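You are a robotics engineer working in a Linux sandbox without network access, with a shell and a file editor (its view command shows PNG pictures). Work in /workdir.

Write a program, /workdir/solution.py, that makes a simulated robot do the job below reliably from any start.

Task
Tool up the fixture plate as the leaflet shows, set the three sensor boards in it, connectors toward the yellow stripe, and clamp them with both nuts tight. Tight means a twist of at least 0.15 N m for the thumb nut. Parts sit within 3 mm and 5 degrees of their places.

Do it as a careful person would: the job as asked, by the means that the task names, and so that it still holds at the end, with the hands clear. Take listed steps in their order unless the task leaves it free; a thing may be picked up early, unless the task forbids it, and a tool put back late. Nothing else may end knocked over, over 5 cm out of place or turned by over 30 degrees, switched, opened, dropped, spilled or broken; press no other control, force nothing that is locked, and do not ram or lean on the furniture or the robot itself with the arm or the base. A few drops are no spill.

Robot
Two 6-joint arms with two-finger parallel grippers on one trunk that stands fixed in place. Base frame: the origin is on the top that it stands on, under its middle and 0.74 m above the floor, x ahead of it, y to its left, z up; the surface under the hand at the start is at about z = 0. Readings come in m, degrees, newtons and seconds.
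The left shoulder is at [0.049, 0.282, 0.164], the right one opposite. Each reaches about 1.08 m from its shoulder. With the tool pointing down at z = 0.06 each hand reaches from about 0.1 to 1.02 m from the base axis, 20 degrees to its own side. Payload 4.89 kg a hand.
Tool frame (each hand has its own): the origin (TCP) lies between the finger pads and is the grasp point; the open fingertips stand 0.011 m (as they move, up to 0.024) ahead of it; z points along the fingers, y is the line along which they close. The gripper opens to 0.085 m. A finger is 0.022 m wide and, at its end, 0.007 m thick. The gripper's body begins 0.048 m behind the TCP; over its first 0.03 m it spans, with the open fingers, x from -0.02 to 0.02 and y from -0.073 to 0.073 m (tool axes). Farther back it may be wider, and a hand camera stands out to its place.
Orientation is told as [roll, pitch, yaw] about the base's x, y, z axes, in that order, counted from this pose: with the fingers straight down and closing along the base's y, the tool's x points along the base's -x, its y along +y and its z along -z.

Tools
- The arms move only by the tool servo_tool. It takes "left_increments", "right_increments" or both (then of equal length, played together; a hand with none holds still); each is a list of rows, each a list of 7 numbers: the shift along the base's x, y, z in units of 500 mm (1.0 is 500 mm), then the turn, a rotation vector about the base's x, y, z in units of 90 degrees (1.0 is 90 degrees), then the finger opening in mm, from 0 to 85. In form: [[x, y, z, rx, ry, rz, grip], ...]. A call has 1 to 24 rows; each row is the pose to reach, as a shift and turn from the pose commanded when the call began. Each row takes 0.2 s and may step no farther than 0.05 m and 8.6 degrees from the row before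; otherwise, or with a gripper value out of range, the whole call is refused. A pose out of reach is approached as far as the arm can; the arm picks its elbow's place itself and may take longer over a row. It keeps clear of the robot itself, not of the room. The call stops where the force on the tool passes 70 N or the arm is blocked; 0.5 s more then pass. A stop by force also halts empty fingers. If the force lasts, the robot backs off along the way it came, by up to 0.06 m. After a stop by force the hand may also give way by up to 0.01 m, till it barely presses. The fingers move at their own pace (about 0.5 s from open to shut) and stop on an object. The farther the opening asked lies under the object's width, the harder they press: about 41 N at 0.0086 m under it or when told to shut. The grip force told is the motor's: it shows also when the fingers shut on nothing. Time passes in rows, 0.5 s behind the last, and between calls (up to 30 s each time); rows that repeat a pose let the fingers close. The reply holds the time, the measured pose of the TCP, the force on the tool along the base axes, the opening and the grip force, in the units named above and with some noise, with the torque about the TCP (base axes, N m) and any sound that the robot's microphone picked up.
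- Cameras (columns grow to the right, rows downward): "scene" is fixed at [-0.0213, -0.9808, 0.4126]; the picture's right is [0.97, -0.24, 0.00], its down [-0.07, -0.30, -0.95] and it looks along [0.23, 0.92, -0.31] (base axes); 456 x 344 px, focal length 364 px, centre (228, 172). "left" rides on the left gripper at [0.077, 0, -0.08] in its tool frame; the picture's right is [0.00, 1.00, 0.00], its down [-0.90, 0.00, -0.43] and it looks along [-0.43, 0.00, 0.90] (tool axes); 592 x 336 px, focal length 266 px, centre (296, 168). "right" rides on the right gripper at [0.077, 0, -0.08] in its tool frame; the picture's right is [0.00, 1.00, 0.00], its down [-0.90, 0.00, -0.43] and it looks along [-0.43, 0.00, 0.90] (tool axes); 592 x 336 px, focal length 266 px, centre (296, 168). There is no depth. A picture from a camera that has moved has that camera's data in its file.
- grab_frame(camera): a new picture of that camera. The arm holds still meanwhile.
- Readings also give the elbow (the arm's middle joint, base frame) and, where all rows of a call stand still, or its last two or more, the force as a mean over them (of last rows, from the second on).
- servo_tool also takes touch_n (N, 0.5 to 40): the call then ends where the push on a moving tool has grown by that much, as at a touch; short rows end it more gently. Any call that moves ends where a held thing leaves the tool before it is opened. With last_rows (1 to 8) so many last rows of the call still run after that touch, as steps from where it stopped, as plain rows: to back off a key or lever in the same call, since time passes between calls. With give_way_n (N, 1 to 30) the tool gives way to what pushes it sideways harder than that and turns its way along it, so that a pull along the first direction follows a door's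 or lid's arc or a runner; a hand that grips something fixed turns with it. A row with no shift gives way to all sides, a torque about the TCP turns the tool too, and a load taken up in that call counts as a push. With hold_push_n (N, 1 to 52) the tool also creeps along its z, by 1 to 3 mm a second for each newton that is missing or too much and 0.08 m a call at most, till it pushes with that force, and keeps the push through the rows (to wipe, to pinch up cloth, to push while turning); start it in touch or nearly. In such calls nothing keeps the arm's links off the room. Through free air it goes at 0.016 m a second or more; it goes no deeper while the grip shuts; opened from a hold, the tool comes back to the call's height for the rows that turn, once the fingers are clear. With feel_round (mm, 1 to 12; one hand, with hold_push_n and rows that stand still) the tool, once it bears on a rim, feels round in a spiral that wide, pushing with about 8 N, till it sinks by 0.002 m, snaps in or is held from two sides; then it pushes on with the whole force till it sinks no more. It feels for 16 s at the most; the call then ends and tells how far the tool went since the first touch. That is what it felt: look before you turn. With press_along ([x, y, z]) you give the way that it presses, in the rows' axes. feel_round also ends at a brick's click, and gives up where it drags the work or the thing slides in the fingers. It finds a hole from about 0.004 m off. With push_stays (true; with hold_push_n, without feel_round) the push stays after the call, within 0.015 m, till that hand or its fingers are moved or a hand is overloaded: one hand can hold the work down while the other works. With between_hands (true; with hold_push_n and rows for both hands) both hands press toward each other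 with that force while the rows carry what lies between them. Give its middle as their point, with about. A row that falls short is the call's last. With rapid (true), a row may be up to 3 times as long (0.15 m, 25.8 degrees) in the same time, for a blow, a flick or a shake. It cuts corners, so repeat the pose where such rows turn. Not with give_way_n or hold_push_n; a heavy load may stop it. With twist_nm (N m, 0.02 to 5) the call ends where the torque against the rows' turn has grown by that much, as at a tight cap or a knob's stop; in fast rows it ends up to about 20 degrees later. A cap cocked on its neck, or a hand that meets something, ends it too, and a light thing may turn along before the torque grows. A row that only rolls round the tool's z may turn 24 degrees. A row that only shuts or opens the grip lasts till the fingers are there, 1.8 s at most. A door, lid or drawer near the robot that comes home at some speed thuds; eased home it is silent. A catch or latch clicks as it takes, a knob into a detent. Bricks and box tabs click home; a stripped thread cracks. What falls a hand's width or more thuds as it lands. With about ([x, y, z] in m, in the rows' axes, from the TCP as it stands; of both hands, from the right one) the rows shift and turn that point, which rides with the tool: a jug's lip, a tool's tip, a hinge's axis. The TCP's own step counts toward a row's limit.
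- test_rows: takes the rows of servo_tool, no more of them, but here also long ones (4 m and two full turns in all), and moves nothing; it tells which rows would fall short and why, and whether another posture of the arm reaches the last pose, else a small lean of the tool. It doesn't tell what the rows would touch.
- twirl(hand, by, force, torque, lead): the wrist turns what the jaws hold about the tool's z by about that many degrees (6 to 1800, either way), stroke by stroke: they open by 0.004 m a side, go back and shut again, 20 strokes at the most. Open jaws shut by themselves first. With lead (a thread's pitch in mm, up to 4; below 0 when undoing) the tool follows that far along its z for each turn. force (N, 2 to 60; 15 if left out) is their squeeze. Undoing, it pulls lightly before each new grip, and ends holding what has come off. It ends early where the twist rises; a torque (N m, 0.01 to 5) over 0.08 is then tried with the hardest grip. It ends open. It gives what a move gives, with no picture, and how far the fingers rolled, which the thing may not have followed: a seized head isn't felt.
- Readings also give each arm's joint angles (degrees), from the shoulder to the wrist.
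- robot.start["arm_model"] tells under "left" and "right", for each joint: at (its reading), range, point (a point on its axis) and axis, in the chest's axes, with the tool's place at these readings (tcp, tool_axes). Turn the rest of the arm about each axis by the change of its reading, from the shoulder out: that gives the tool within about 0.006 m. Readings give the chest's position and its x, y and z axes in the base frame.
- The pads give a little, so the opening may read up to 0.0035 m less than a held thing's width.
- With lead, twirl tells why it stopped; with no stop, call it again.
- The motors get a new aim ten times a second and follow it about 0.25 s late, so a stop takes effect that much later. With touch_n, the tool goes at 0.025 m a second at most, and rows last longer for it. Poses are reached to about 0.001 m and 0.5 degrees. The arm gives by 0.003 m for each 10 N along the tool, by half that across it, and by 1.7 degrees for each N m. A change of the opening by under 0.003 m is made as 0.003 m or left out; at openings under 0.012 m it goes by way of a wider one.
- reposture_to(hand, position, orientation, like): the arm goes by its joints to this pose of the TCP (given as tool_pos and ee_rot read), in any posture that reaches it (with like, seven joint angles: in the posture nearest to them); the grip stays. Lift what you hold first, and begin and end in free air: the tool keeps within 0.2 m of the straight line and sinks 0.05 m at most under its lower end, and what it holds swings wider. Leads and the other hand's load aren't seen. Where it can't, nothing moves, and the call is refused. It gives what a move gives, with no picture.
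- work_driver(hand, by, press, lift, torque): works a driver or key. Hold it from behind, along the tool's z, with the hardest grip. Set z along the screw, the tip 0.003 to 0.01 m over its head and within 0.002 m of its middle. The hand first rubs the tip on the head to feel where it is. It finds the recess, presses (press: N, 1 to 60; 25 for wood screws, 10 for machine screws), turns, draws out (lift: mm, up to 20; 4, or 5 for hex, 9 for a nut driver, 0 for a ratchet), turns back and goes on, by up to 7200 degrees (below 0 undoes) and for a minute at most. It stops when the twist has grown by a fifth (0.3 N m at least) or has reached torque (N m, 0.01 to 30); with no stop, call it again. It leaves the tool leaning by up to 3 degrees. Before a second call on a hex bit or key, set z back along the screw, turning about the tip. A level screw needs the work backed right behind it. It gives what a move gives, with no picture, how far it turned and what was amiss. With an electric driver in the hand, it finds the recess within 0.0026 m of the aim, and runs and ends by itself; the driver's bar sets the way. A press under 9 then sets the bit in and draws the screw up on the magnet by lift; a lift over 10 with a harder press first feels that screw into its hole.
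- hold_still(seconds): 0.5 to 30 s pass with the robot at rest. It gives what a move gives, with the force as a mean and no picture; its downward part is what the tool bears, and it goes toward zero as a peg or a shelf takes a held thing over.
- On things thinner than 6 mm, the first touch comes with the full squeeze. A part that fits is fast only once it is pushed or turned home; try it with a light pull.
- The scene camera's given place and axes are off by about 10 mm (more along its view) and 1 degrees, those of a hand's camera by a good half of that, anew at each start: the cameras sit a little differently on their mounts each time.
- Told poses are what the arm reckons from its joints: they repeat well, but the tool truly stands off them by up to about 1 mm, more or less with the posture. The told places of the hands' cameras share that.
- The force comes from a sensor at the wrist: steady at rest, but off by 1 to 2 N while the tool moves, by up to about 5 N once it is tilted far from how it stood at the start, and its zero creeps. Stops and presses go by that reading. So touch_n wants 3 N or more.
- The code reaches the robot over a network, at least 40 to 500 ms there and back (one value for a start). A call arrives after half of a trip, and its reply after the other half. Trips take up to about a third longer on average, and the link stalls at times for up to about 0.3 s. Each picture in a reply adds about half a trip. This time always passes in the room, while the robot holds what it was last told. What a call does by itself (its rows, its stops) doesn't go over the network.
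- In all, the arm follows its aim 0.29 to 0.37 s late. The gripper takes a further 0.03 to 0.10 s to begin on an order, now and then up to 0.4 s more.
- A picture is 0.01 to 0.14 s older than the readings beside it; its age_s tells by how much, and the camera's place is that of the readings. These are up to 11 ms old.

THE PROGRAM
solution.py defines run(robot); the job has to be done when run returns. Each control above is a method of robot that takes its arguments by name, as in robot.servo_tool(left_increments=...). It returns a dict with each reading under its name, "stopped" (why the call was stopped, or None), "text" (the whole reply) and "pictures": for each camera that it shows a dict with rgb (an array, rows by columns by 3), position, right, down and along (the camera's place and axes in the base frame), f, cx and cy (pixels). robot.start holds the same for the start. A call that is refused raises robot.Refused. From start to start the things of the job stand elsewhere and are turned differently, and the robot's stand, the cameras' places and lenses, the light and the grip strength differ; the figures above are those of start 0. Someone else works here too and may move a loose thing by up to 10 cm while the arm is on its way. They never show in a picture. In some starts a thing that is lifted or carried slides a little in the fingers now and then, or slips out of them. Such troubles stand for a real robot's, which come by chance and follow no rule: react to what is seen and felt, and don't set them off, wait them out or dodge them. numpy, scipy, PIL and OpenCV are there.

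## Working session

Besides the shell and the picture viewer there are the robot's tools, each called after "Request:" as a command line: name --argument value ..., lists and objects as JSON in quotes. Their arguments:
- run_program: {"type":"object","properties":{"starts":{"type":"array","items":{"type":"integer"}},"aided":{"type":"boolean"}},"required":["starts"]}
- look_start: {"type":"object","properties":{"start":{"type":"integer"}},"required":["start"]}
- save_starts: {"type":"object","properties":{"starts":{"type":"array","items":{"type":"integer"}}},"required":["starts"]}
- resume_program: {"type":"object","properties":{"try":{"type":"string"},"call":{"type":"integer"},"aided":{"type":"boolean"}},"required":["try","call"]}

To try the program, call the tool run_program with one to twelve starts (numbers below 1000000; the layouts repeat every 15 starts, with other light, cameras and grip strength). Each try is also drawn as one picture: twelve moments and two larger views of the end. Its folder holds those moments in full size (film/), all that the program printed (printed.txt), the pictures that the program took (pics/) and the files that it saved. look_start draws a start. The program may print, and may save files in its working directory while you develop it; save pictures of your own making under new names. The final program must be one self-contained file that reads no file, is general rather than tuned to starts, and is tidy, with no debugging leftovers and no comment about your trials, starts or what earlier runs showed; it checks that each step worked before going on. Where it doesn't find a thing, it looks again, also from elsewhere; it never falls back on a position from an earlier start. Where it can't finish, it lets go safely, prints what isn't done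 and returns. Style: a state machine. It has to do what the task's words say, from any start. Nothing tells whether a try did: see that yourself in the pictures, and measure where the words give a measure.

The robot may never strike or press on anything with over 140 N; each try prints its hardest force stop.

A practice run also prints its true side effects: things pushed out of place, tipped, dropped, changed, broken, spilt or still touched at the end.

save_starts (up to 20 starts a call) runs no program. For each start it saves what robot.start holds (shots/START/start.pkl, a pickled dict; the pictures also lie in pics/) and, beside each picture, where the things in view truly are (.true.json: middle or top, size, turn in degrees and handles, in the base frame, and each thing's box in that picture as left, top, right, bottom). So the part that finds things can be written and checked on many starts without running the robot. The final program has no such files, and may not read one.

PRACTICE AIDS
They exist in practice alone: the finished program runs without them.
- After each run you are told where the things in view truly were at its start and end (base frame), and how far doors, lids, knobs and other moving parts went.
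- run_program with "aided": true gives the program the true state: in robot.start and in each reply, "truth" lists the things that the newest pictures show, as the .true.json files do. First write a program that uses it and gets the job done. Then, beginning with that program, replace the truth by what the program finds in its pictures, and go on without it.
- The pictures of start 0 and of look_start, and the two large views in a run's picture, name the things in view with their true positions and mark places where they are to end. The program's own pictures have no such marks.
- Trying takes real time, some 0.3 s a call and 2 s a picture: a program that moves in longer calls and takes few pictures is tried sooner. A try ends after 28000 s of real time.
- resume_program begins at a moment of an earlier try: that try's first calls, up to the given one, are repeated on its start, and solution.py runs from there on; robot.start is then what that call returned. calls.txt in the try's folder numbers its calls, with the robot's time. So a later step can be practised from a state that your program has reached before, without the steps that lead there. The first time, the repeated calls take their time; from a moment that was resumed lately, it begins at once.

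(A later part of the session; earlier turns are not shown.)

```bash
cd /workdir && cat src/a_head.py src/b_kin.py src/c_shapes.py
```

```text
"""Tools up the fixture plate as the leaflet shows and clamps three sensor boards in it.

Lengths are in metres and angles in degrees unless a name says otherwise. A pose is a
4 x 4 matrix. Parts have their origin in the middle of their underside.
"""
import collections
import functools
import heapq
import itertools
import math

import cv2
import numpy as np
from scipy.spatial.transform import Rotation

MM = 0.001
UP = np.array([0.0, 0.0, 1.0])


# --------------------------------------------------------------------------------------
# Poses
# --------------------------------------------------------------------------------------

def pose(position=(0.0, 0.0, 0.0), rotation=None):
    result = np.eye(4)
    result[:3, 3] = position
    if rotation is not None:
        result[:3, :3] = rotation
    return result


def turn(axis, degrees):
    """A turn about 'x', 'y' or 'z' as a pose."""
    i, j = {"x": (1, 2), "y": (2, 0), "z": (0, 1)}[axis]
    c, s = math.cos(math.radians(degrees)), math.sin(math.radians(degrees))
    result = np.eye(4)
    result[i, i], result[i, j], result[j, i], result[j, j] = c, -s, s, c
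    return result


def flat(x, y, z=0.0, yaw=0.0):
    return pose((x, y, z)) @ turn("z", yaw)


def raised(frame, height):
    return pose((0.0, 0.0, height)) @ frame


def inverse(frame):
    return pose(-frame[:3, :3].T @ frame[:3, 3], frame[:3, :3].T)


def apply(frame, points):
    return np.asarray(points) @ frame[:3, :3].T + frame[:3, 3]


def nudged(frame, step):
    """The pose shifted by step[:3] and turned about its origin by step[3:] (radians)."""
    return pose(frame[:3, 3] + step[:3], cv2.Rodrigues(np.asarray(step[3:], float))[0] @ frame[:3, :3])


def difference(frame, start):
    """The step that nudges start onto frame."""
    spin = Rotation.from_matrix(frame[:3, :3] @ start[:3, :3].T).as_rotvec()
    return np.concatenate([frame[:3, 3] - start[:3, 3], spin])


def distance(a, b):
    return float(np.linalg.norm(a[:3, 3] - b[:3, 3]))


def angle_between(a, b):
    return math.degrees(np.linalg.norm(difference(a, b)[3:]))


def yaw_of(frame):
    return math.degrees(math.atan2(frame[1, 0] - frame[0, 1], frame[0, 0] + frame[1, 1]))


def tilt_of(frame):
    return math.degrees(math.acos(np.clip(frame[2, 2], -1.0, 1.0)))


def wrap(degrees, period=360.0):
    return (degrees + period / 2) % period - period / 2


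def unit(vectors):
    vectors = np.asarray(vectors, float)
    return vectors / np.maximum(np.linalg.norm(vectors, axis=-1, keepdims=True), 1e-12)


def spread(shift, lean, spin=None):
    """Standard deviations of a pose: shift (one or three values), lean and spin (degrees)."""
    angles = np.radians([lean, lean, lean if spin is None else spin])
    return np.concatenate([np.broadcast_to(shift, 3), angles])


DOWN = turn("y", 180.0)


def hand_pose(position, yaw=0.0, pitch=0.0, roll=0.0):
    """The tool pointing down; a positive pitch swings its camera up and over it."""
    return pose(position) @ turn("z", yaw) @ turn("y", pitch) @ turn("x", roll) @ DOWN


# --------------------------------------------------------------------------------------
# The arms: joints and bulk
# --------------------------------------------------------------------------------------

class Kinematics:
    """One arm with its elbow up. The left arm is worked out as the mirror of a right one."""

    def __init__(self, start, side):
        model = start["arm_model"][side]
        self.mirror = np.diag([1.0, -1.0 if side == "left" else 1.0, 1.0, 1.0])
        chest = np.array(start["chest position"])
        points = (np.array(model["point"]) + chest) @ self.mirror[:3, :3]
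        axes = np.array(model["axis"]) @ self.mirror[:3, :3]
        tcp = (np.array(model["tcp"]) + chest) @ self.mirror[:3, :3]
        across = axes[1]
        self.base = points[0]
        self.upper = np.linalg.norm(np.cross(points[3] - points[1], across))
        self.fore = np.linalg.norm(np.cross(points[4] - points[3], across))
        self.offset = abs((points[5] - points[0]) @ across)
        self.wrist = abs((points[6] - points[5]) @ axes[5])
        self.hand = abs((tcp - points[5]) @ axes[6])
        self.limits = np.delete(np.array(model["range"]), 2, axis=0)

    def joints(self, tool):
        """The six joint angles for a pose of the tool, or None where it is out of reach."""
        tool = self.mirror @ tool @ self.mirror
        x, z = tool[:3, 0], tool[:3, 2]
        centre = tool[:3, 3] - self.hand * z - self.base
        radius = math.hypot(centre[0], centre[1])
        if radius < self.offset + 0.012:
            return None
        swing = math.atan2(centre[1], centre[0]) - math.asin(self.offset / radius)
        ahead = np.array([math.cos(swing), math.sin(swing), 0.0])
        across = np.array([-ahead[1], ahead[0], 0.0])
        if abs(z @ across) > 0.95:
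            return None
        link = unit(np.cross(z, across))
        out, up = (centre - self.wrist * link) @ ahead, (centre - self.wrist * link)[2]
        bend = (out ** 2 + up ** 2 - self.upper ** 2 - self.fore ** 2) / (2 * self.upper * self.fore)
        if abs(bend) > 0.985:
            return None
        elbow = math.acos(bend)
        lift = math.atan2(out, up) - math.atan2(self.fore * math.sin(elbow), self.upper + self.fore * bend)
        nod = lift + elbow - math.atan2(-link[2], link @ ahead)
        roll = math.atan2(-x @ np.cross(z, link), -x @ link)
        angles = np.degrees([swing, lift, elbow, nod, math.pi / 2 - math.asin(z @ across), roll])
        inside = (angles > self.limits[:, 0] + 2.0) & (angles < self.limits[:, 1] - 2.0)
        return angles if inside.all() else None

    def frames(self, angles):
        """For rows of joint angles: the arm's own directions, its joints' places, the tool poses."""
        q = np.radians(np.atleast_2d(angles))
        sin, cos = (lambda a: np.sin(a)[:, None]), (lambda a: np.cos(a)[:, None])
        ahead = np.stack([np.cos(q[:, 0]), np.sin(q[:, 0]), 0 * q[:, 0]], axis=1)
        across = np.cross(UP, ahead)
        elbow = self.base + self.upper * (ahead * sin(q[:, 1]) + UP * cos(q[:, 1]))
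        wrist = elbow + self.fore * (ahead * sin(q[:, 1] + q[:, 2]) + UP * cos(q[:, 1] + q[:, 2]))
        nod = q[:, 1] + q[:, 2] - q[:, 3]
        link = ahead * cos(nod) - UP * sin(nod)
        z = -np.cross(link, across) * sin(q[:, 4]) + across * cos(q[:, 4])
        x = -link * cos(q[:, 5]) - np.cross(z, link) * sin(q[:, 5])
        centre = wrist + self.offset * across + self.wrist * link
        tools = np.tile(np.eye(4), (len(q), 1, 1))
        tools[:, :3] = np.stack([x, np.cross(z, x), z, centre + self.hand * z], axis=2)
        return across, link, elbow, wrist, centre, self.mirror @ tools @ self.mirror

    def tools(self, angles):
        return self.frames(angles)[-1]

    def balls(self, angles):
        """Balls that fill the links: centres (rows, balls, 3), radii, and each ball's link.

        Links: 0 foot, 1 shoulder, 2 upper arm, 3 forearm, 4 wrist, 5 flange, 6 gripper, 7 camera.
        """
        across, link, elbow, wrist, centre, tools = self.frames(angles)
        base = np.broadcast_to(self.base, across.shape)
        x, y, z, tcp = np.moveaxis(self.mirror[:3, :3] @ tools[:, :3], 2, 0)
        side = self.offset * across
        rods = [(0, base - 0.10 * UP, base + 0.02 * UP, 0.060, 5),
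                (1, base + 0.038 * across, base + 0.158 * across, 0.060, 5),
                (2, base + 0.138 * across, elbow + 0.138 * across, 0.050, 14),
                (3, elbow + 0.027 * across, elbow + 0.147 * across, 0.056, 4),
                (3, elbow + 0.007 * across, wrist + 0.007 * across, 0.040, 14),
                (4, wrist - 0.013 * across, wrist + side, 0.041, 6),
                (4, wrist + side - 0.01 * link, centre, 0.041, 5),
                (5, centre - 0.02 * z, centre + 0.10 * z, 0.041, 6),
                (6, tcp - 0.12 * z, tcp - 0.08 * z, 0.045, 2),
                (6, tcp - 0.06 * z - 0.045 * y, tcp - 0.06 * z + 0.045 * y, 0.028, 2),
                (6, tcp - 0.01 * z - 0.045 * y, tcp - 0.01 * z + 0.045 * y, 0.018, 2),
                (7, tcp - 0.095 * z + 0.07 * x, tcp, 0.030, 1)]
        centres = [a + (b - a) * t for _, a, b, _, n in rods for t in np.linspace(0, 1, n)]
        radii = np.array([rod[3] for rod in rods for _ in range(rod[4])])
        links = np.array([rod[0] for rod in rods for _ in range(rod[4])])
        return np.stack(centres, axis=1) @ self.mirror[:3, :3], radii, links


# --------------------------------------------------------------------------------------
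# Shapes of the plate, the parts and the hand
# --------------------------------------------------------------------------------------

PLATE_TOP = 0.042
PLATE_HALF = (0.089, 0.151)
SLOTS = (-0.082, 0.0, 0.082)
STUDS = (-0.137, 0.137)
STUD_HEIGHT = 0.041
DOWEL_HEIGHT = 0.010
DOWEL_ROW = 0.0515
LEDGE = 0.014
PEG = 0.010
BOARD_THICKNESS = 0.0016

# Colour mixes that rise on crossing an edge outward.
BRIGHTER = (0.30, 0.59, 0.11)
DARKER = (-0.30, -0.59, -0.11)
OFF_RED = (-0.8, 0.4, 0.4)
OFF_YELLOW = (-0.4, -0.4, 0.8)
OFF_GREY = (-1.0, 0.0, 1.0)
ANY = (0.0, 0.0, 0.0)


class Shape:
    """Solid boxes and upright cylinders, and the edges on them that a camera can measure.

    An edge point has a tangent, an outward direction, a colour cue and a role: a STEP is
    measured wherever it shows, a RIDGE is a thin bright line, an OUTLINE is measured only
    where the shape does not lie behind it.
    """

    STEP, RIDGE, OUTLINE = 0, 1, 2

    def __init__(self):
        self.boxes, self.cylinders, self.sides, self.holes = [], [], [], []
        self.edges = np.zeros((0, 14))

    @staticmethod
    def corners(low, high, count=2):
        """A box's corners, with count points along each of its level edges."""
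        return np.array(list(itertools.product(*map(np.linspace, low, high, (count, count, 2)))))

    def _add(self, points, tangents, outward, cue, role, weight):
        columns = [np.broadcast_to(c, (len(points), 3)) for c in (points, tangents, outward, cue)]
        extra = np.broadcast_to([role, weight], (len(points), 2))
        self.edges = np.vstack([self.edges, np.hstack(columns + [extra])])

    def line(self, a, b, outward, cue, role=STEP, pitch=0.003, weight=1.0):
        a, b = np.array(a, float), np.array(b, float)
        length = np.linalg.norm(b - a)
        count = max(1, round(length / pitch) - 1)
        points = a + (b - a) * ((np.arange(count) + 1) / (count + 1))[:, None]
        self._add(points, (b - a) / length, unit(outward), cue, role, weight)

    def rectangle(self, x0, x1, y0, y1, z, cue, role=STEP, pitch=0.003, weight=1.0):
        corners = [(x0, y0, z), (x1, y0, z), (x1, y1, z), (x0, y1, z)]
        for k, outward in enumerate([(0, -1, 0), (1, 0, 0), (0, 1, 0), (-1, 0, 0)]):
            self.line(corners[k], corners[(k + 1) % 4], outward, cue, role, pitch, weight)

    def circle(self, centre, radius, cue, role=STEP, count=12, weight=1.0, lean=0.0):
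        angles = (np.arange(count) + 0.5) * 2 * math.pi / count
        radial = np.stack([np.cos(angles), np.sin(angles), 0 * angles], axis=1)
        self._add(np.array(centre) + radius * radial, np.cross(UP, radial), unit(radial + lean * UP), cue, role, weight)

    def box(self, x0, x1, y0, y1, z0, z1, cue=None, pitch=0.003):
        low, high = np.array([x0, y0, z0]), np.array([x1, y1, z1])
        self.boxes.append((low, high))
        if cue is None:
            return
        for along in range(3):
            others = [axis for axis in range(3) if axis != along]
            for ends in itertools.product((0, 1), repeat=2):
                a, b, outward = low.copy(), high.copy(), np.zeros(3)
                for axis, end in zip(others, ends):
                    a[axis] = b[axis] = (low, high)[end][axis]
                    outward[axis] = 2 * end - 1
                self.line(a, b, outward, cue, self.OUTLINE, pitch)

    def cylinder(self, x, y, radius, z0, z1, cue=None, chamfer=0.0):
        z0, z1 = z0 + chamfer, z1 - chamfer
        self.cylinders.append((np.array([x, y]), radius, z0, z1))
        if cue is not None:
            self.circle((x, y, z0), radius, cue, self.OUTLINE, 24, lean=-1.0)
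            self.circle((x, y, z1), radius, cue, self.OUTLINE, 24, lean=1.0)
            self.sides.append((np.array([x, y]), radius, z0, z1, cue))

    def hole(self, x, y, radius, z0, z1, weight=1.0):
        self.holes.append((x, y, radius, z0, z1))
        self.circle((x, y, z1), radius, BRIGHTER, weight=weight)

    def sketch(self):
        """The same solids with every crease as an edge, to be found in any stance on any background."""
        result = Shape()
        for low, high in self.boxes:
            result.box(*np.column_stack([low, high]).ravel(), ANY, max(0.0025, (high - low).max() / 50))
        for centre, radius, z0, z1 in self.cylinders:
            result.cylinder(*centre, radius, z0, z1, ANY)
        edges = result.edges[np.unique(result.edges[:, :3].round(5), axis=0, return_index=True)[1]]
        around = edges[:, 6:9], np.cross(edges[:, 3:6], edges[:, 6:9])
        quarters = sum(self.contains(edges[:, :3] + sign * 0.4 * MM * way).astype(int) for way in around for sign in (-1, 1))
        result.edges = edges[quarters % 2 == 1]
        result.edges[:, 12] = self.STEP
        for x, y, radius, *ends in self.holes:
            for z in ends:
                result.circle((x, y, z), radius, BRIGHTER)
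        return result

    def hides(self, eye, points):
        """Which points the shape hides from the eye; all in the shape's own axes."""
        rays = points - eye
        rays = np.where(np.abs(rays) < 1e-9, 1e-9, rays)
        hidden = np.zeros(len(points), bool)
        for low, high in self.boxes:
            a, b = (low - eye) / rays, (high - eye) / rays
            enter, leave = np.minimum(a, b).max(axis=1), np.maximum(a, b).min(axis=1)
            hidden |= (enter < leave) & (enter < 1.0) & (leave > 0.0)
        for centre, radius, z0, z1 in self.cylinders:
            start, square = eye[:2] - centre, (rays[:, :2] ** 2).sum(axis=1)
            middle = -(rays[:, :2] @ start) / square
            rest = middle ** 2 - (start @ start - radius ** 2) / square
            half = np.sqrt(np.maximum(rest, 0.0))
            a, b = (z0 - eye[2]) / rays[:, 2], (z1 - eye[2]) / rays[:, 2]
            enter, leave = np.maximum(middle - half, np.minimum(a, b)), np.minimum(middle + half, np.maximum(a, b))
            hidden |= (rest > 0) & (enter < leave) & (enter < 1.0) & (leave > 0.0)
        return hidden

    def edges_from(self, eye):
        """The edge points in sight from the eye, and their outward directions across the sight line."""
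        extra = Shape()
        for centre, radius, z0, z1, cue in self.sides:
            toward = eye[:2] - centre
            if np.linalg.norm(toward) > 2.5 * radius:
                for sign in (-1, 1):
                    angle = math.atan2(toward[1], toward[0]) + sign * math.acos(radius / np.linalg.norm(toward))
                    radial = np.array([math.cos(angle), math.sin(angle), 0.0])
                    foot = np.append(centre, 0.0) + radius * radial
                    extra.line(foot + z0 * UP, foot + z1 * UP, radial, cue, self.OUTLINE, 0.002)
        edges = np.vstack([self.edges, extra.edges])
        points, sight = edges[:, :3], unit(edges[:, :3] - eye)
        outward = np.cross(edges[:, 3:6], sight)
        steep = np.linalg.norm(outward, axis=1) > 0.3
        outward = unit(outward) * np.sign((outward * edges[:, 6:9]).sum(axis=1))[:, None]
        outline = edges[:, 12] == self.OUTLINE
        probe = np.where(outline[:, None], points + 0.5 * MM * outward + 0.2 * sight, points - 0.5 * MM * sight)
        keep = steep & ~self.hides(eye, probe)
        return edges[keep], outward[keep]

    def contains(self, points, margin=0.0):
        inside = np.zeros(len(points), bool)
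        for low, high in self.boxes:
            inside |= ((points > low - margin) & (points < high + margin)).all(axis=1)
        for centre, radius, z0, z1 in self.cylinders:
            inside |= ((np.linalg.norm(points[:, :2] - centre, axis=1) < radius + margin)
                       & (points[:, 2] > z0 - margin) & (points[:, 2] < z1 + margin))
        return inside

    def middle(self):
        return (self.skin(0.002).min(axis=0) + self.skin(0.002).max(axis=0)) / 2

    def radius(self):
        return np.linalg.norm(self.skin(0.002) - self.middle, axis=1).max()

    @functools.lru_cache(maxsize=256)
    def skin(self, pitch):
        """Points spread over the shape's surface, its corners included."""
        def steps(a, b):
            return np.linspace(a, b, max(2, math.ceil((b - a) / pitch) + 1))

        groups = []
        for low, high in self.boxes:
            grid = np.stack(np.meshgrid(*map(steps, low, high)), axis=-1).reshape(-1, 3)
            groups.append(grid[((grid == low) | (grid == high)).any(axis=1)])
        for centre, radius, z0, z1 in self.cylinders:
            for r, z in [(r, z) for r in steps(0.0, radius)[:-1] for z in (z0, z1)] + [(radius, z) for z in steps(z0, z1)]:
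                angles = np.linspace(0, 2 * math.pi, max(1, math.ceil(2 * math.pi * r / min(pitch, radius / 2))), False)
                groups.append(np.column_stack([centre[0] + r * np.cos(angles), centre[1] + r * np.sin(angles), z + 0 * angles]))
        points = np.vstack(groups)
        return points[~self.contains(points, -1e-4)]


def plate_shape():
    """The plate, with its origin in the middle of its top and x toward the yellow stripe."""
    shape, (hx, hy) = Shape(), PLATE_HALF
    shape.box(-hx, hx, -hy, hy, -PLATE_TOP, 0.0)
    shape.rectangle(-hx, hx, -hy, hy, 0.0, DARKER, pitch=0.006)
    shape.line((0.0696, -0.108, 0), (0.0696, 0.108, 0), (-1, 0, 0), OFF_YELLOW, pitch=0.006)
    for sign in (-1, 1):
        shape.line((0.0696, sign * 0.108, 0), (0.087, sign * 0.108, 0), (0, sign, 0), OFF_YELLOW)
    for y in SLOTS:
        shape.circle((0, y, 0), 0.0039, BRIGHTER)
        for x, dy in itertools.product((-DOWEL_ROW, DOWEL_ROW), (-0.018, 0.018)):
            shape.cylinder(x, y + dy, 0.003, 0.0, DOWEL_HEIGHT)
    for y in STUDS:
        shape.cylinder(0.0, y, 0.003, 0.0, STUD_HEIGHT)
    return shape


def pin_shape(cue):
    shape = Shape()
    shape.cylinder(0, 0, 0.0036, 0.0, PEG + MM)
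    shape.cylinder(0, 0, 0.007, PEG, PEG + LEDGE, cue, 0.8 * MM)
    return shape


def block_shape():
    """The stop block, with its ledge toward +x."""
    shape = Shape()
    shape.box(-0.013, 0.013, -0.030, 0.030, 0.0, LEDGE, OFF_RED)
    shape.box(-0.013, 0.0045, -0.030, 0.030, 0.0, 0.021, OFF_RED)
    for y0, y1 in ((-0.030, -0.0275), (0.0275, 0.030)):
        shape.box(-0.013, 0.013, y0, y1, 0.0, 0.021, OFF_RED)
    shape.edges = shape.edges[np.unique(shape.edges[:, :3].round(5), axis=0, return_index=True)[1]]
    for y in (-0.018, 0.018):
        shape.hole(-0.004, y, 0.0032, 0.0, 0.021, weight=2.0)
    return shape


def sleeve_shape():
    shape = Shape()
    shape.cylinder(0, 0, 0.009, 0.0, 0.019, OFF_YELLOW, 0.5 * MM)
    shape.hole(0, 0, 0.0035, 0.0, 0.019)
    return shape


def nut_shape():
    shape = Shape()
    shape.cylinder(0, 0, 0.0073, 0.0, 0.0093)
    shape.cylinder(0, 0, 0.0126, 0.0093, 0.020, ANY)
    shape.hole(0, 0, 0.0033, 0.0, 0.020, weight=2.0)
    return shape


def bar_shape(cue):
    """The hold-down bar, along y, on its three pads."""
    shape = Shape()
    shape.box(-0.011, 0.011, -0.151, 0.151, 0.003, 0.015, cue, pitch=0.005)
    for y in SLOTS:
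        shape.box(-0.009, 0.009, y - 0.012, y + 0.012, 0.0, 0.003)
    for y in STUDS:
        shape.hole(0, y, 0.0035, 0.003, 0.015)
    return shape


def board_shape():
    """The sensor board, with its connector toward +x."""
    shape, top = Shape(), BOARD_THICKNESS
    shape.box(-0.040, 0.040, -0.025, 0.025, 0.0, top)
    shape.box(0.0195, 0.0305, -0.016, 0.016, top, 0.0126)
    shape.cylinder(-0.022, -0.011, 0.004, top, 0.0096)
    shape.rectangle(-0.0395, 0.0395, -0.0245, 0.0245, top, BRIGHTER, Shape.RIDGE)
    shape.rectangle(0.0215, 0.0285, -0.014, 0.014, 0.0126, BRIGHTER)
    shape.rectangle(0.0195, 0.0305, -0.016, 0.016, 0.0126, DARKER)
    shape.circle((-0.022, -0.011, 0.0096), 0.004, DARKER)
    return shape


def fingertip(gap):
    """How far the fingertips stand ahead of the TCP at an opening."""
    return math.sqrt(0.05715 ** 2 - (gap / 2 - 0.005) ** 2) - 0.0325


def finger_shape(millimetres):
    """Both fingers and their links at an opening, in the tool's axes."""
    shape, half, tip = Shape(), millimetres * MM / 2, fingertip(millimetres * MM)
    for width, y0, y1, z0, z1 in ((0.011, 0.0, 0.0075, tip - 0.038, tip),
                                  (0.008, 0.005, 0.014, tip - 0.038, tip - 0.018),
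                                  (0.0135, 0.004, 0.022, tip - 0.045, tip - 0.032),
                                  (0.0135, 0.004, 0.031, -0.050, tip - 0.040),
                                  (0.0195, 0.001, 0.014, -0.050, tip - 0.038)):
        shape.box(-width, width, half + y0, half + y1, z0, z1)
        shape.box(-width, width, -half - y1, -half - y0, z0, z1)
    reach = 0.058 + 0.015 * millimetres / 85
    shape.box(-0.020, 0.020, -reach, reach, -0.085, -0.048)
    return shape


def palm_shape():
    """The gripper's housing and the camera on its bracket, in the tool's axes."""
    shape = Shape()
    shape.cylinder(0, 0, 0.042, -0.150, -0.078)
    shape.box(0.030, 0.095, -0.024, 0.024, -0.125, -0.072)
    return shape


PALM = palm_shape()
PLATE = plate_shape()
PLATE_SKETCH = PLATE.sketch()
SHAPES = {"pin": pin_shape(OFF_GREY), "block": block_shape(), "board": board_shape(),
          "sleeve": sleeve_shape(), "bar": bar_shape(OFF_GREY), "nut": nut_shape()}
SHAPES_OVER_PLATE = {**SHAPES, "pin": pin_shape(ANY), "bar": bar_shape(ANY)}
SKETCHES = {kind: shape.sketch() for kind, shape in SHAPES.items()}
```

```bash
cd /workdir && cat src/d_view.py src/e_arm.py src/f_terrain.py
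```

```text
# --------------------------------------------------------------------------------------
# Pictures, and fitting shapes to them
# --------------------------------------------------------------------------------------

class View:
    """A hand camera's picture with the pose and the opening that the hand had."""

    TABLE_TONE = np.float32([0.75, 1.0, 1.23])
    FAINT = 4.0

    def __init__(self, picture, arm, tool, gap, robot_bulk=None):
        self.rgb = np.asarray(picture["rgb"])
        self.smooth = cv2.GaussianBlur(self.rgb.astype(np.float32), (0, 0), 0.6)
        self.focal, self.centre = picture["f"], np.array([picture["cx"], picture["cy"]]) - 0.5
        self.arm, self.tool, self.robot_bulk = arm, tool, robot_bulk
        self.fingers = finger_shape(round(gap / MM))
        some = self.smooth[::4, ::4].reshape(-1, 3)
        bluish = some[(some[:, 2] > 1.12 * some[:, 0]) & (some[:, 2] > 50)]
        if len(bluish) > 0.15 * len(some):
            arm.table_colour = np.median(bluish, axis=0)
        self.balance = self.TABLE_TONE / arm.table_colour

    def forget(self):
        """Drops what was worked out from the camera's place on the hand."""
        for name in ("colours", "open"):
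            self.__dict__.pop(name, None)

    def colours(self):
        """Masks of the colours of the table and of the parts, judged against the table's tone."""
        red, green, blue = np.moveaxis(self.smooth * self.balance + 0.02, 2, 0)
        table = ((blue > 1.30 * red) & (green > 0.42) & (blue > 1.06 * green)
                 & (np.abs(green ** 2 / (red * blue) - 1.08) < 0.2))
        masks = {"table": table,
                 "red": (red > 1.55 * green) & (red > 1.5 * blue) & (red > 0.2),
                 "yellow": (red > 1.7 * blue) & (green > 1.45 * blue) & (red > 0.95 * green) & (red < 1.5 * green) & (red > 0.45),
                 "green": (green > 1.15 * red) & (green > 1.12 * blue) & (green > 0.2)}
        plain = ~(table | masks["red"] | masks["yellow"] | masks["green"])
        masks["pale"], masks["dark"] = plain & (green > 0.85), plain & (green <= 0.85)
        return {name: mask & self.open for name, mask in masks.items()}

    def fill(self, kind):
        """The mask of the pixels that a part of that kind could cover, with its holes and marks."""
        grey = self.colours["pale"] | self.colours["dark"]
        light = grey & (self.smooth[..., 1] * self.balance[1] > 0.6)
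        mask = {"pin": light, "nut": light, "bar": grey, "block": self.colours["red"], "board": self.colours["green"],
                "sleeve": self.colours["yellow"]}[kind]
        return cv2.morphologyEx(mask.astype(np.uint8), cv2.MORPH_CLOSE, disc(6)) & self.open

    def open(self):
        """The mask of the pixels that neither the fingers nor the arms cover."""
        mask = np.ones(self.rgb.shape[:2], np.uint8)
        for low, high in self.fingers.boxes[:-1]:
            corners = self.project(apply(self.tool, Shape.corners(low, high)))[0]
            cv2.fillConvexPoly(mask, cv2.convexHull(corners.round().astype(np.int32)), 0)
        if self.robot_bulk is not None:
            centres, radii = self.robot_bulk
            for pixel, depth, radius in zip(*self.project(centres), radii):
                if depth > 1.5 * radius and np.abs(pixel).max() < 1000:
                    cv2.circle(mask, pixel.round().astype(int).tolist(), round(1.15 * radius * self.focal / depth), 0, -1)
        return mask.astype(bool)

    def covered(self, plate):
        """The mask of the pixels that show the plate."""
        mask, (low, high) = np.zeros(self.rgb.shape[:2], np.uint8), PLATE.boxes[0]
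        points = apply(plate, Shape.corners(low - 0.002, high + 0.001, 12))
        pixels, depth = self.project(points)
        if (depth > 0.02).any():
            cv2.fillConvexPoly(mask, cv2.convexHull(pixels[depth > 0.02].round().astype(np.int32)), 1)
        return mask.astype(bool)

    @property
    def camera(self):
        return self.tool @ self.arm.mount

    @functools.lru_cache(maxsize=6)
    def slopes(self):
        return [cv2.Sobel(self.smooth, cv2.CV_32F, 1 - k, k, ksize=3) / 8 for k in (0, 1)]

    def grain(self, blur):
        """The direction of the edge at each pixel as the cosine and sine of twice its angle, 0 where there is none."""
        x, y = self.slopes()
        cosine, sine, power = (cv2.GaussianBlur(product.mean(axis=2), (0, 0), blur) for product in (x * x - y * y, 2 * x * y, x * x + y * y))
        return np.dstack([cosine, sine]) / (power + self.FAINT ** 2)[..., None]

    def crests(self):
        return cv2.morphologyEx(self.smooth @ np.float32(BRIGHTER), cv2.MORPH_TOPHAT, np.ones((5, 5))) / 2

    def project(self, points):
        """Pixels and depths of points."""
        local = apply(inverse(self.camera), points)
        depth = np.maximum(local[..., 2], 1e-4)
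        return local[..., :2] / depth[..., None] * self.focal + self.centre, depth

    def on_level(self, pixels, height):
        """Where the sight lines through pixels meet a level plane."""
        camera, pixels = self.camera, np.asarray(pixels, float)
        rays = np.concatenate([(pixels - self.centre) / self.focal, np.ones(pixels.shape[:-1] + (1,))], axis=-1)
        rays = rays @ camera[:3, :3].T
        return camera[:3, 3] + rays * ((height - camera[2, 3]) / np.minimum(rays[..., 2], -1e-3))[..., None]

    def within(self, pixels, border=3.0):
        size = np.array(self.rgb.shape[1::-1])
        return ((pixels >= border) & (pixels <= size - 1 - border)).all(axis=-1)

    def shows(self, points, others=()):
        """Which points lie in the picture, behind neither a finger nor one of the other things."""
        seen = self.within(self.project(points)[0])
        for shape, frame in ((self.fingers, self.tool), *others):
            back = inverse(frame)
            seen &= ~shape.hides(apply(back, self.camera[:3, 3]), apply(back, points))
        return seen

    def sample(self, pixels, image=None):
        pixels = np.asarray(pixels, np.float32)
        return cv2.remap(self.smooth if image is None else image, pixels[..., 0], pixels[..., 1],
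                         cv2.INTER_LINEAR if image is not None else cv2.INTER_CUBIC, borderMode=cv2.BORDER_REPLICATE)


def edge_response(slopes, cues):
    """How well colour slopes across an edge agree with its cue."""
    cued, light = (slopes * cues).sum(axis=-1), np.abs(slopes @ BRIGHTER)
    by_hue = cued + np.clip(3 * cued, 0.0, light)
    unknown = light + 0.5 * np.abs(slopes @ OFF_GREY)
    return np.select([~cues.any(axis=-1), np.abs(cues.sum(axis=-1)) < 0.1], [unknown, by_hue], cued)


def edges_in_view(view, shape, frame, others=()):
    """A shape's edge points that a picture shows, their pixels and their outward normals."""
    eye = view.camera[:3, 3]
    edges, outward = shape.edges_from(apply(inverse(frame), eye))
    points, outward = apply(frame, edges[:, :3]), outward @ frame[:3, :3].T
    pixels, depth = view.project(points)
    margin, lift = outward * (depth * 2.5 / view.focal)[:, None], unit(eye - points) * MM
    seen = view.shows(points + margin + lift, others) & view.shows(points - margin + lift, others)
    return edges[seen], pixels[seen], unit(view.project(points[seen] + 1e-4 * outward[seen])[0] - pixels[seen])


def slide(views, shape, frame, reach, others=(), most=100):
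    """Slides a shape over its level by up to reach to where its edges fit the pictures best.

    Returns a score from 0 to 1 and the pose.
    """
    step = max(min(view.project(frame[:3, 3])[1] / view.focal for view in views), reach / 30)
    shifts = np.arange(-math.ceil(reach / step), math.ceil(reach / step) + 1, dtype=np.float32) * step
    scores, total = np.zeros((len(shifts), len(shifts))), 3.0
    for view in views:
        edges, pixels, normals = edges_in_view(view, shape, frame, others)
        if len(edges) < 4:
            continue
        some = np.unique(np.linspace(0, len(edges) - 1, most).round().astype(int))
        edges, pixels, normals = edges[some], pixels[some, None, None], normals[some].astype(np.float32)
        by_x, by_y = [(view.project(apply(frame, edges[:, :3]) + MM * axis)[0][:, None, None] - pixels) / MM for axis in np.eye(3)[:2]]
        places = (pixels + by_x * shifts[:, None, None] + by_y * shifts[:, None]).reshape(len(edges), -1, 2)
        slopes = sum(view.sample(places, view.slopes()[k]) * normals[:, k, None, None] for k in (0, 1))
        response = edge_response(slopes, edges[:, None, 9:12].astype(np.float32))
        ridge = edges[:, 12] == Shape.RIDGE
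        if ridge.any():
            response[ridge] = view.sample(places[ridge], view.crests)
        scores += (edges[:, 13] @ np.tanh(np.maximum(response, 0.0) / 15.0)).reshape(scores.shape)
        total += edges[:, 13].sum()
    row, column = np.unravel_index(scores.argmax(), scores.shape)
    return float(scores.max() / total), pose((shifts[row], shifts[column], 0.0)) @ frame


class Matches:
    """A shape's edge points, each with the strongest fitting edge in a picture near it."""

    STEP = 0.25

    def __init__(self, view, shape, frame, width, others=()):
        self.view = view
        self.edges, pixels, self.normals = edges_in_view(view, shape, frame, others)
        self.found, self.strength = pixels, np.zeros(len(pixels))
        if len(pixels):
            self._search(pixels, width)

    def _search(self, pixels, width):
        pad = 8
        offsets = np.arange(-round(width / self.STEP) - pad, round(width / self.STEP) + pad + 1) * self.STEP
        profile = self.view.sample(pixels[:, None] + self.normals[:, None] * offsets[None, :, None])
        slopes = (profile[:, pad + 2:2 - pad] - profile[:, pad - 2:-pad - 2]) / (4 * self.STEP)
        crests = (2 * profile[:, pad:-pad] - profile[:, 2 * pad - 1:-1] - profile[:, 1:1 - 2 * pad]) @ BRIGHTER / 4
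        response = np.where(self.edges[:, 12:13] == Shape.RIDGE, crests,
                            edge_response(slopes, self.edges[:, None, 9:12]))
        offsets, middle = offsets[pad:-pad], response[:, 1:-1]
        peaks = np.where((middle >= response[:, :-2]) & (middle > response[:, 2:]), middle, 0.0)
        best = (peaks * (1 - 0.5 * (offsets[1:-1] / width) ** 2)).argmax(axis=1)
        rows = np.arange(len(best))
        a, b, c = response[rows, best], response[rows, best + 1], response[rows, best + 2]
        offset = offsets[best + 1] + self.STEP * np.clip(0.5 * (a - c) / np.minimum(a - 2 * b + c, -1e-6), -1, 1)
        self.found, self.strength = pixels + self.normals * offset[:, None], np.maximum(peaks[rows, best], 0.0)

    def errors(self, frame):
        """Pixel errors of the edge points, and their derivatives by a nudge of the pose."""
        points, camera = apply(frame, self.edges[:, :3]), self.view.camera
        pixels, depth = self.view.project(points)
        plane = (pixels - self.view.centre) / self.view.focal
        slope = np.column_stack([self.normals, -(self.normals * plane).sum(axis=1)])
        slope = slope @ camera[:3, :3].T * (self.view.focal / depth)[:, None]
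        errors = ((pixels - self.found) * self.normals).sum(axis=1)
        return errors, np.hstack([slope, np.cross(points - frame[:3, 3], slope)])

    def trust(self, errors, scale):
        return np.clip((self.strength - 2.0) / 5.0, 0.0, 1.0) / (1 + (errors / scale) ** 2) ** 2


class Fit:
    """A shape's pose refined on pictures.

    The deviation tells how far the pose may lie from the expected one, in the base's axes or
    in those of a pivot. frame is the pose, information what the pictures tell about it, support
    the share of the edge points in sight that found their edge and count the number that did.
    """

    PIXEL_NOISE = 0.6

    def __init__(self, shape, start, views, deviation, widths=(6, 4, 2.5, 2), others=(), expected=None, pivot=None):
        expected = start if expected is None else expected
        pivot = pose(expected[:3, 3]) if pivot is None else pivot
        at_pivot = np.kron(np.eye(2), pivot[:3, :3].T)
        at_pivot[:3, 3:] = pivot[:3, :3].T @ np.cross(np.eye(3), pivot[:3, 3] - expected[:3, 3]).T
        prior, frame = at_pivot.T @ np.diag(1 / np.asarray(deviation) ** 2) @ at_pivot, start
        for width in widths:
            self.matches = [Matches(view, shape, frame, width, others) for view in views]
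            weights = np.concatenate([m.edges[:, 13] for m in self.matches])
            for scale in (width, width / 2, width / 2.5):
                results = [m.errors(frame) for m in self.matches]
                errors, slopes = np.concatenate([r[0] for r in results]), np.vstack([r[1] for r in results])
                trust = np.concatenate([m.trust(r[0], scale) for m, r in zip(self.matches, results)])
                weighted = slopes.T * trust * weights / self.PIXEL_NOISE ** 2
                self.information = weighted @ slopes
                pull = weighted @ errors + prior @ difference(frame, expected)
                frame = nudged(frame, -np.linalg.solve(self.information + prior, pull))
        self.frame = frame
        self.hits = np.concatenate([m.trust(m.errors(frame)[0], 1.5) for m in self.matches])
        self.edges = np.vstack([m.edges for m in self.matches])
        self.count = float(self.hits.sum())
        self.support = float(self.hits @ weights / max(weights.sum(), 1.0))
        self.deviation = np.sqrt(np.diag(np.linalg.inv(self.information + prior)))


def calibrate(arm, views, plate):
    """Finds how the camera sits on the hand from views of the plate; returns the plate's pose.

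    Returns None if too few of the views show the plate.
    """
    nominal = arm.mount
    reading_noise = np.diag(spread(0.25 * MM, 0.07) ** 2)
    prior = np.concatenate([spread(6 * MM, 0.6), spread((0.1, 0.1, 0.4 * MM), 0.06, 30.0)])
    state = np.zeros(12)
    for reach, depths, fewest in ((0.030, (-0.015, -0.005, 0.005, 0.015), 2), (0.010, (0.0,), 3), (0.004, (0.0,), 4)):
        sightings = []
        for view in views:
            starts = [pose(depth * view.camera[:3, 2]) @ nudged(plate, state[6:]) for depth in depths]
            start = max((slide([view], PLATE, start, reach) for start in starts), key=lambda found: found[0])[1]
            fit = Fit(PLATE, start, [view], spread(10 * MM, 0.5, 3.0), (8, 6, 4, 3, 2))
            if fit.support > 0.65 and fit.count > 60:
                noise = np.linalg.inv(fit.information + np.eye(6)) + reading_noise
                sightings.append((view, inverse(view.camera) @ fit.frame, np.linalg.cholesky(np.linalg.inv(noise)).T))
        if len(sightings) < fewest:
            arm.mount = nominal
            return None

        def errors(x):
            mount, place = nudged(nominal, x[:6]), nudged(plate, x[6:])
            return np.concatenate([w @ difference(v.tool @ mount @ seen, place) for v, seen, w in sightings] + [x / prior])

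        weights = np.ones(6 * len(sightings) + 12)
        for _ in range(6):
            now = errors(state)
            slopes = np.column_stack([(errors(state + 1e-6 * e) - now) / 1e-6 for e in np.eye(12)])
            state = state - np.linalg.lstsq(slopes * weights[:, None], now * weights, rcond=None)[0]
            misfits = np.linalg.norm(errors(state)[:-12].reshape(-1, 6), axis=1)
            weights[:-12] = np.repeat(1 / np.maximum(1.0, misfits / 5), 6)
        arm.mount = nudged(nominal, state[:6])
    return nudged(plate, state[6:])



# --------------------------------------------------------------------------------------
# Moving a hand
# --------------------------------------------------------------------------------------

def straight(start, target, stride, twist=7.5):
    """Poses from start (left out) to target, at most stride and twist apart."""
    step = difference(target, start)
    count = max(1, math.ceil(np.linalg.norm(step[:3]) / stride), math.ceil(angle_between(target, start) / twist))
    return [nudged(start, step * (k + 1) / count) for k in range(count)]


class Arm:
    """One arm: its latest readings, and the pose that it was last told to hold (its aim)."""

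    ROWS = 20

    def __init__(self, robot, side):
        self.robot, self.side = robot, side
        self.sign = 1.0 if side == "left" else -1.0
        self.kinematics = Kinematics(robot.start, side)
        self.note(robot.start)
        self.opening = min(self.gap, 0.085)
        picture = robot.start["pictures"][side]
        axes = Rotation.from_matrix(np.column_stack([picture[k] for k in ("right", "down", "along")]))
        self.mount = inverse(self.tool) @ pose(picture["position"], axes.as_matrix())
        self.table_colour = np.median(np.reshape(picture["rgb"], (-1, 3)), axis=0).astype(np.float32) + 1.0
        self.rest = hand_pose((-0.28, 0.68 * self.sign, 0.42), 140 * self.sign)
        self.other, self.plate = None, None

    def note(self, reply):
        """Takes the readings from a reply; the aim is then taken to be the measured pose."""
        def reading(name):
            return np.array(reply[f"{self.side}_{name}"], float)

        lean = Rotation.from_euler("xyz", reading("ee_rot"), degrees=True).as_matrix()
        self.tool = pose(reading("tool_pos"), lean) @ DOWN
        self.angles = np.delete(reading("joint angles"), 2)
        self.force, self.torque = reading("ft_force"), reading("ft_torque")
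        self.gap, self.squeeze = float(reading("finger_gap")), float(reading("grasp_force"))
        self.stopped = reply.get("stopped") or next((key for key in reply if "out of reach" in key), None)
        self.aim, self.doubt = self.tool, 1.0
        return reply

    def rows(self, targets):
        steps = np.array([difference(target, self.aim) for target in targets])
        for before, step in zip(steps, steps[1:]):
            other_way = step[3:] - 2 * math.pi * unit(step[3:])
            if np.linalg.norm(other_way - before[3:]) < np.linalg.norm(step[3:] - before[3:]):
                step[3:] = other_way
        steps *= [2.0] * 3 + [2 / math.pi] * 3
        return {f"{self.side}_increments": [step.tolist() + [self.opening / MM] for step in steps]}

    def reaches(self, targets):
        """Whether the robot says that it can pass through the poses."""
        some = np.unique(np.linspace(0, len(targets) - 1, 24).round().astype(int))
        try:
            reply = self.robot.test_rows(**self.rows([targets[k] for k in some]))
        except self.robot.Refused:
            return False
        return not any("fall short" in key for key in reply)

    def follow(self, targets, **options):
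        """Goes through poses that lie a row apart; returns False if a call was stopped."""
        for first in range(0, len(targets), self.ROWS):
            batch, start, doubt = targets[first:first + self.ROWS], self.aim, self.doubt
            self.note(self.robot.servo_tool(**self.rows(batch), **options))
            if self.stopped and "touch_n" in options:
                way = difference(batch[-1], start)
                share = difference(self.tool, start)[:3] @ way[:3] / max(way[:3] @ way[:3], 1e-12)
                self.aim = nudged(start, share * way)
            elif not self.stopped and "hold_push_n" not in options:
                free = not options and distance(batch[-1], start) > 5 * MM
                gain = doubt / (doubt + 1.0) if free else 0.0
                self.aim = nudged(batch[-1], gain * difference(self.tool, batch[-1]))
                self.doubt = doubt * (1.0 - gain) + 0.01
            elif not self.stopped:
                self.doubt = 20.0
            if self.stopped:
                return False
        return True

    def move(self, target, stride=0.03, **options):
        return self.follow(straight(self.aim, target, stride), **options)

    def grip(self, opening):
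        self.opening = float(np.clip(opening, 0.0, 0.085))
        return self.follow([self.aim])

    def bulk(self, at_rest=False):
        centres, radii, links = self.kinematics.balls(self.kinematics.joints(self.rest) if at_rest else self.angles)
        return centres[0], radii, links

    def look(self):
        picture = self.robot.grab_frame(camera=self.side)["pictures"][self.side]
        centres, radii, links = self.bulk()
        far_centres, far_radii, _ = self.other.bulk()
        bulk = np.vstack([centres[links < 4], far_centres]), np.concatenate([radii[links < 4], far_radii])
        return View(picture, self, self.tool, self.gap, bulk)

    def viewing(self, point, reach, yaw, pitch, row=0.12):
        """The tool pose that has a point at that reach from the camera, above the picture's middle."""
        tool = hand_pose((0, 0, 0), yaw, pitch)
        return pose(np.asarray(point) - apply(tool @ self.mount, reach * unit([0.0, -row, 1.0]))) @ tool


# --------------------------------------------------------------------------------------
# What stands on the table
# --------------------------------------------------------------------------------------

CELL, GRID_ORIGIN, GRID_SIZE = 0.002, np.array([-0.2, -1.0]), (600, 1000)


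def cells_of(points):
    index = np.rint((points[..., :2] - GRID_ORIGIN) / CELL).astype(int)
    return np.clip(index[..., 0], 0, GRID_SIZE[0] - 1), np.clip(index[..., 1], 0, GRID_SIZE[1] - 1)


def on_grid(view, image, height):
    """A view's image laid onto the level grid, whose rows run along x and whose columns run along y."""
    lens = np.array([[view.focal, 0, view.centre[0]], [0, view.focal, view.centre[1]], [0, 0, 1]])
    plane = np.array([[0, CELL, GRID_ORIGIN[0]], [CELL, 0, GRID_ORIGIN[1]], [0, 0, height], [0, 0, 1]])
    homography = lens @ (inverse(view.camera) @ plane)[:3]
    grid = cv2.warpPerspective(image, homography, GRID_SIZE[::-1], flags=cv2.INTER_LINEAR | cv2.WARP_INVERSE_MAP)
    across, down, corner = homography[2].astype(np.float32)
    rows, columns = (np.arange(count, dtype=np.float32) for count in GRID_SIZE)
    grid[across * columns < -(down * rows + corner)[:, None]] = 0
    return grid


def disc(radius):
    steps = np.arange(-math.floor(radius), math.floor(radius) + 1)
    return (np.hypot(steps[:, None], steps) <= radius).astype(np.uint8)


class Terrain:
    """The space over the table; it counts as taken until the table has been seen through it."""

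    LEVELS = np.array([3, 7, 11, 15, 19, 23, 28, 34, 43, 50, 57, 65, 75, 90, 110, 130, 160, 190, 220, 250]) * MM
    TALLEST = 0.29

    def __init__(self):
        self.free = np.zeros((len(self.LEVELS),) + GRID_SIZE, bool)
        self.bare, self.seen = np.zeros((2,) + GRID_SIZE, np.int32)

    def carve(self, views, plate):
        def under(view, mask, level):
            return on_grid(view, mask, level) > 160

        def shrunk(mask):
            return cv2.erode(mask.astype(np.uint8) * 255, disc(1.0))

        for view in views:
            self.bare += under(view, shrunk(view.colours["table"]), 0.0)
            self.seen += under(view, shrunk(view.open & ~view.covered(plate)), 0.0)
        floor = self.floor()
        for view in views:
            pixels = np.stack(np.meshgrid(*map(np.arange, view.rgb.shape[1::-1])), axis=-1)
            table = view.colours["table"] & floor[cells_of(view.on_level(pixels, 0.0))]
            masks = shrunk(table), shrunk(table | (view.covered(plate) & view.open))
            for free, level in zip(self.free, self.LEVELS):
                if level < view.camera[2, 3] - 0.03:
                    free |= under(view, masks[int(level > PLATE_TOP)], level)

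    def floor(self):
        return (self.bare >= 3) | (self.bare > 0.3 * self.seen)

    def heights(self, known):
        """The heights of all things but those under the mask known.

        Pictures from above leave the space over a thing unseen, so a thing of modest size is
        taken to be as high as its rim.
        """
        heights = np.full(GRID_SIZE, self.TALLEST, np.float32)
        for free, level in zip(self.free[::-1], np.append(0.0, self.LEVELS[1:])[::-1]):
            heights[free] = level
        inward = cv2.distanceTransform((heights > 0).astype(np.uint8), cv2.DIST_L2, 3)
        unknown = cv2.morphologyEx(((heights > 0) & ~known).astype(np.uint8), cv2.MORPH_OPEN, disc(2.0))
        heights[unknown == 0] = 0.0
        count, labels, sizes, _ = cv2.connectedComponentsWithStats(unknown)
        beside_known = set(labels[cv2.dilate(known.astype(np.uint8), disc(2.0)) > 0])
        for label, (left, top, width, length, area) in list(enumerate(sizes))[1:]:
            box = np.s_[top:top + length, left:left + width]
            own, depth = labels[box] == label, inward[box]
            if area * CELL ** 2 < 0.0015 and label in beside_known:
                heights[box][own] = 0.0
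            elif area * CELL ** 2 < 0.04:
                rim = heights[box][own & (np.abs(depth - np.clip(depth[own].max() / 5, 3.0, 7.0)) < 1.0)]
                heights[box][own] = np.percentile(rim if len(rim) else heights[box][own], 35) + 0.003
        return heights


def stamp(heights, shape, frame):
    """Raises a map of heights to the top of a shape."""
    points = apply(frame, shape.skin(0.0014))
    np.maximum.at(heights, cells_of(points), points[:, 2])


def footprint(things, margin):
    """The mask of the cells within the margin of any of the (shape, pose) pairs."""
    mask = np.zeros(GRID_SIZE, np.uint8)
    for shape, frame in things:
        rows, columns = cells_of(apply(frame, shape.skin(0.02)))
        cv2.fillConvexPoly(mask, cv2.convexHull(np.column_stack([columns, rows]).astype(np.int32)), 1)
    return cv2.dilate(mask, disc(margin / CELL)).astype(bool)


def around(point, radius):
    """The mask of the cells within a radius of a point."""
    row, column = cells_of(np.asarray(point))
    return cv2.circle(np.zeros(GRID_SIZE, np.uint8), (int(column), int(row)), round(radius / CELL), 1, -1).astype(bool)


class Relief:
    """A map of heights that points of the robot can be checked against."""

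    def __init__(self, heights):
        self.heights, self.grown = heights, {}

    def clears(self, points, margin, above=None):
        """For rows of points: whether all keep the margin sideways, and that much above."""
        if margin not in self.grown:
            self.grown[margin] = cv2.dilate(self.heights, disc(margin / CELL))
        return (points[..., 2] - self.grown[margin][cells_of(points)] >= (margin if above is None else above)).all(axis=-1)
```

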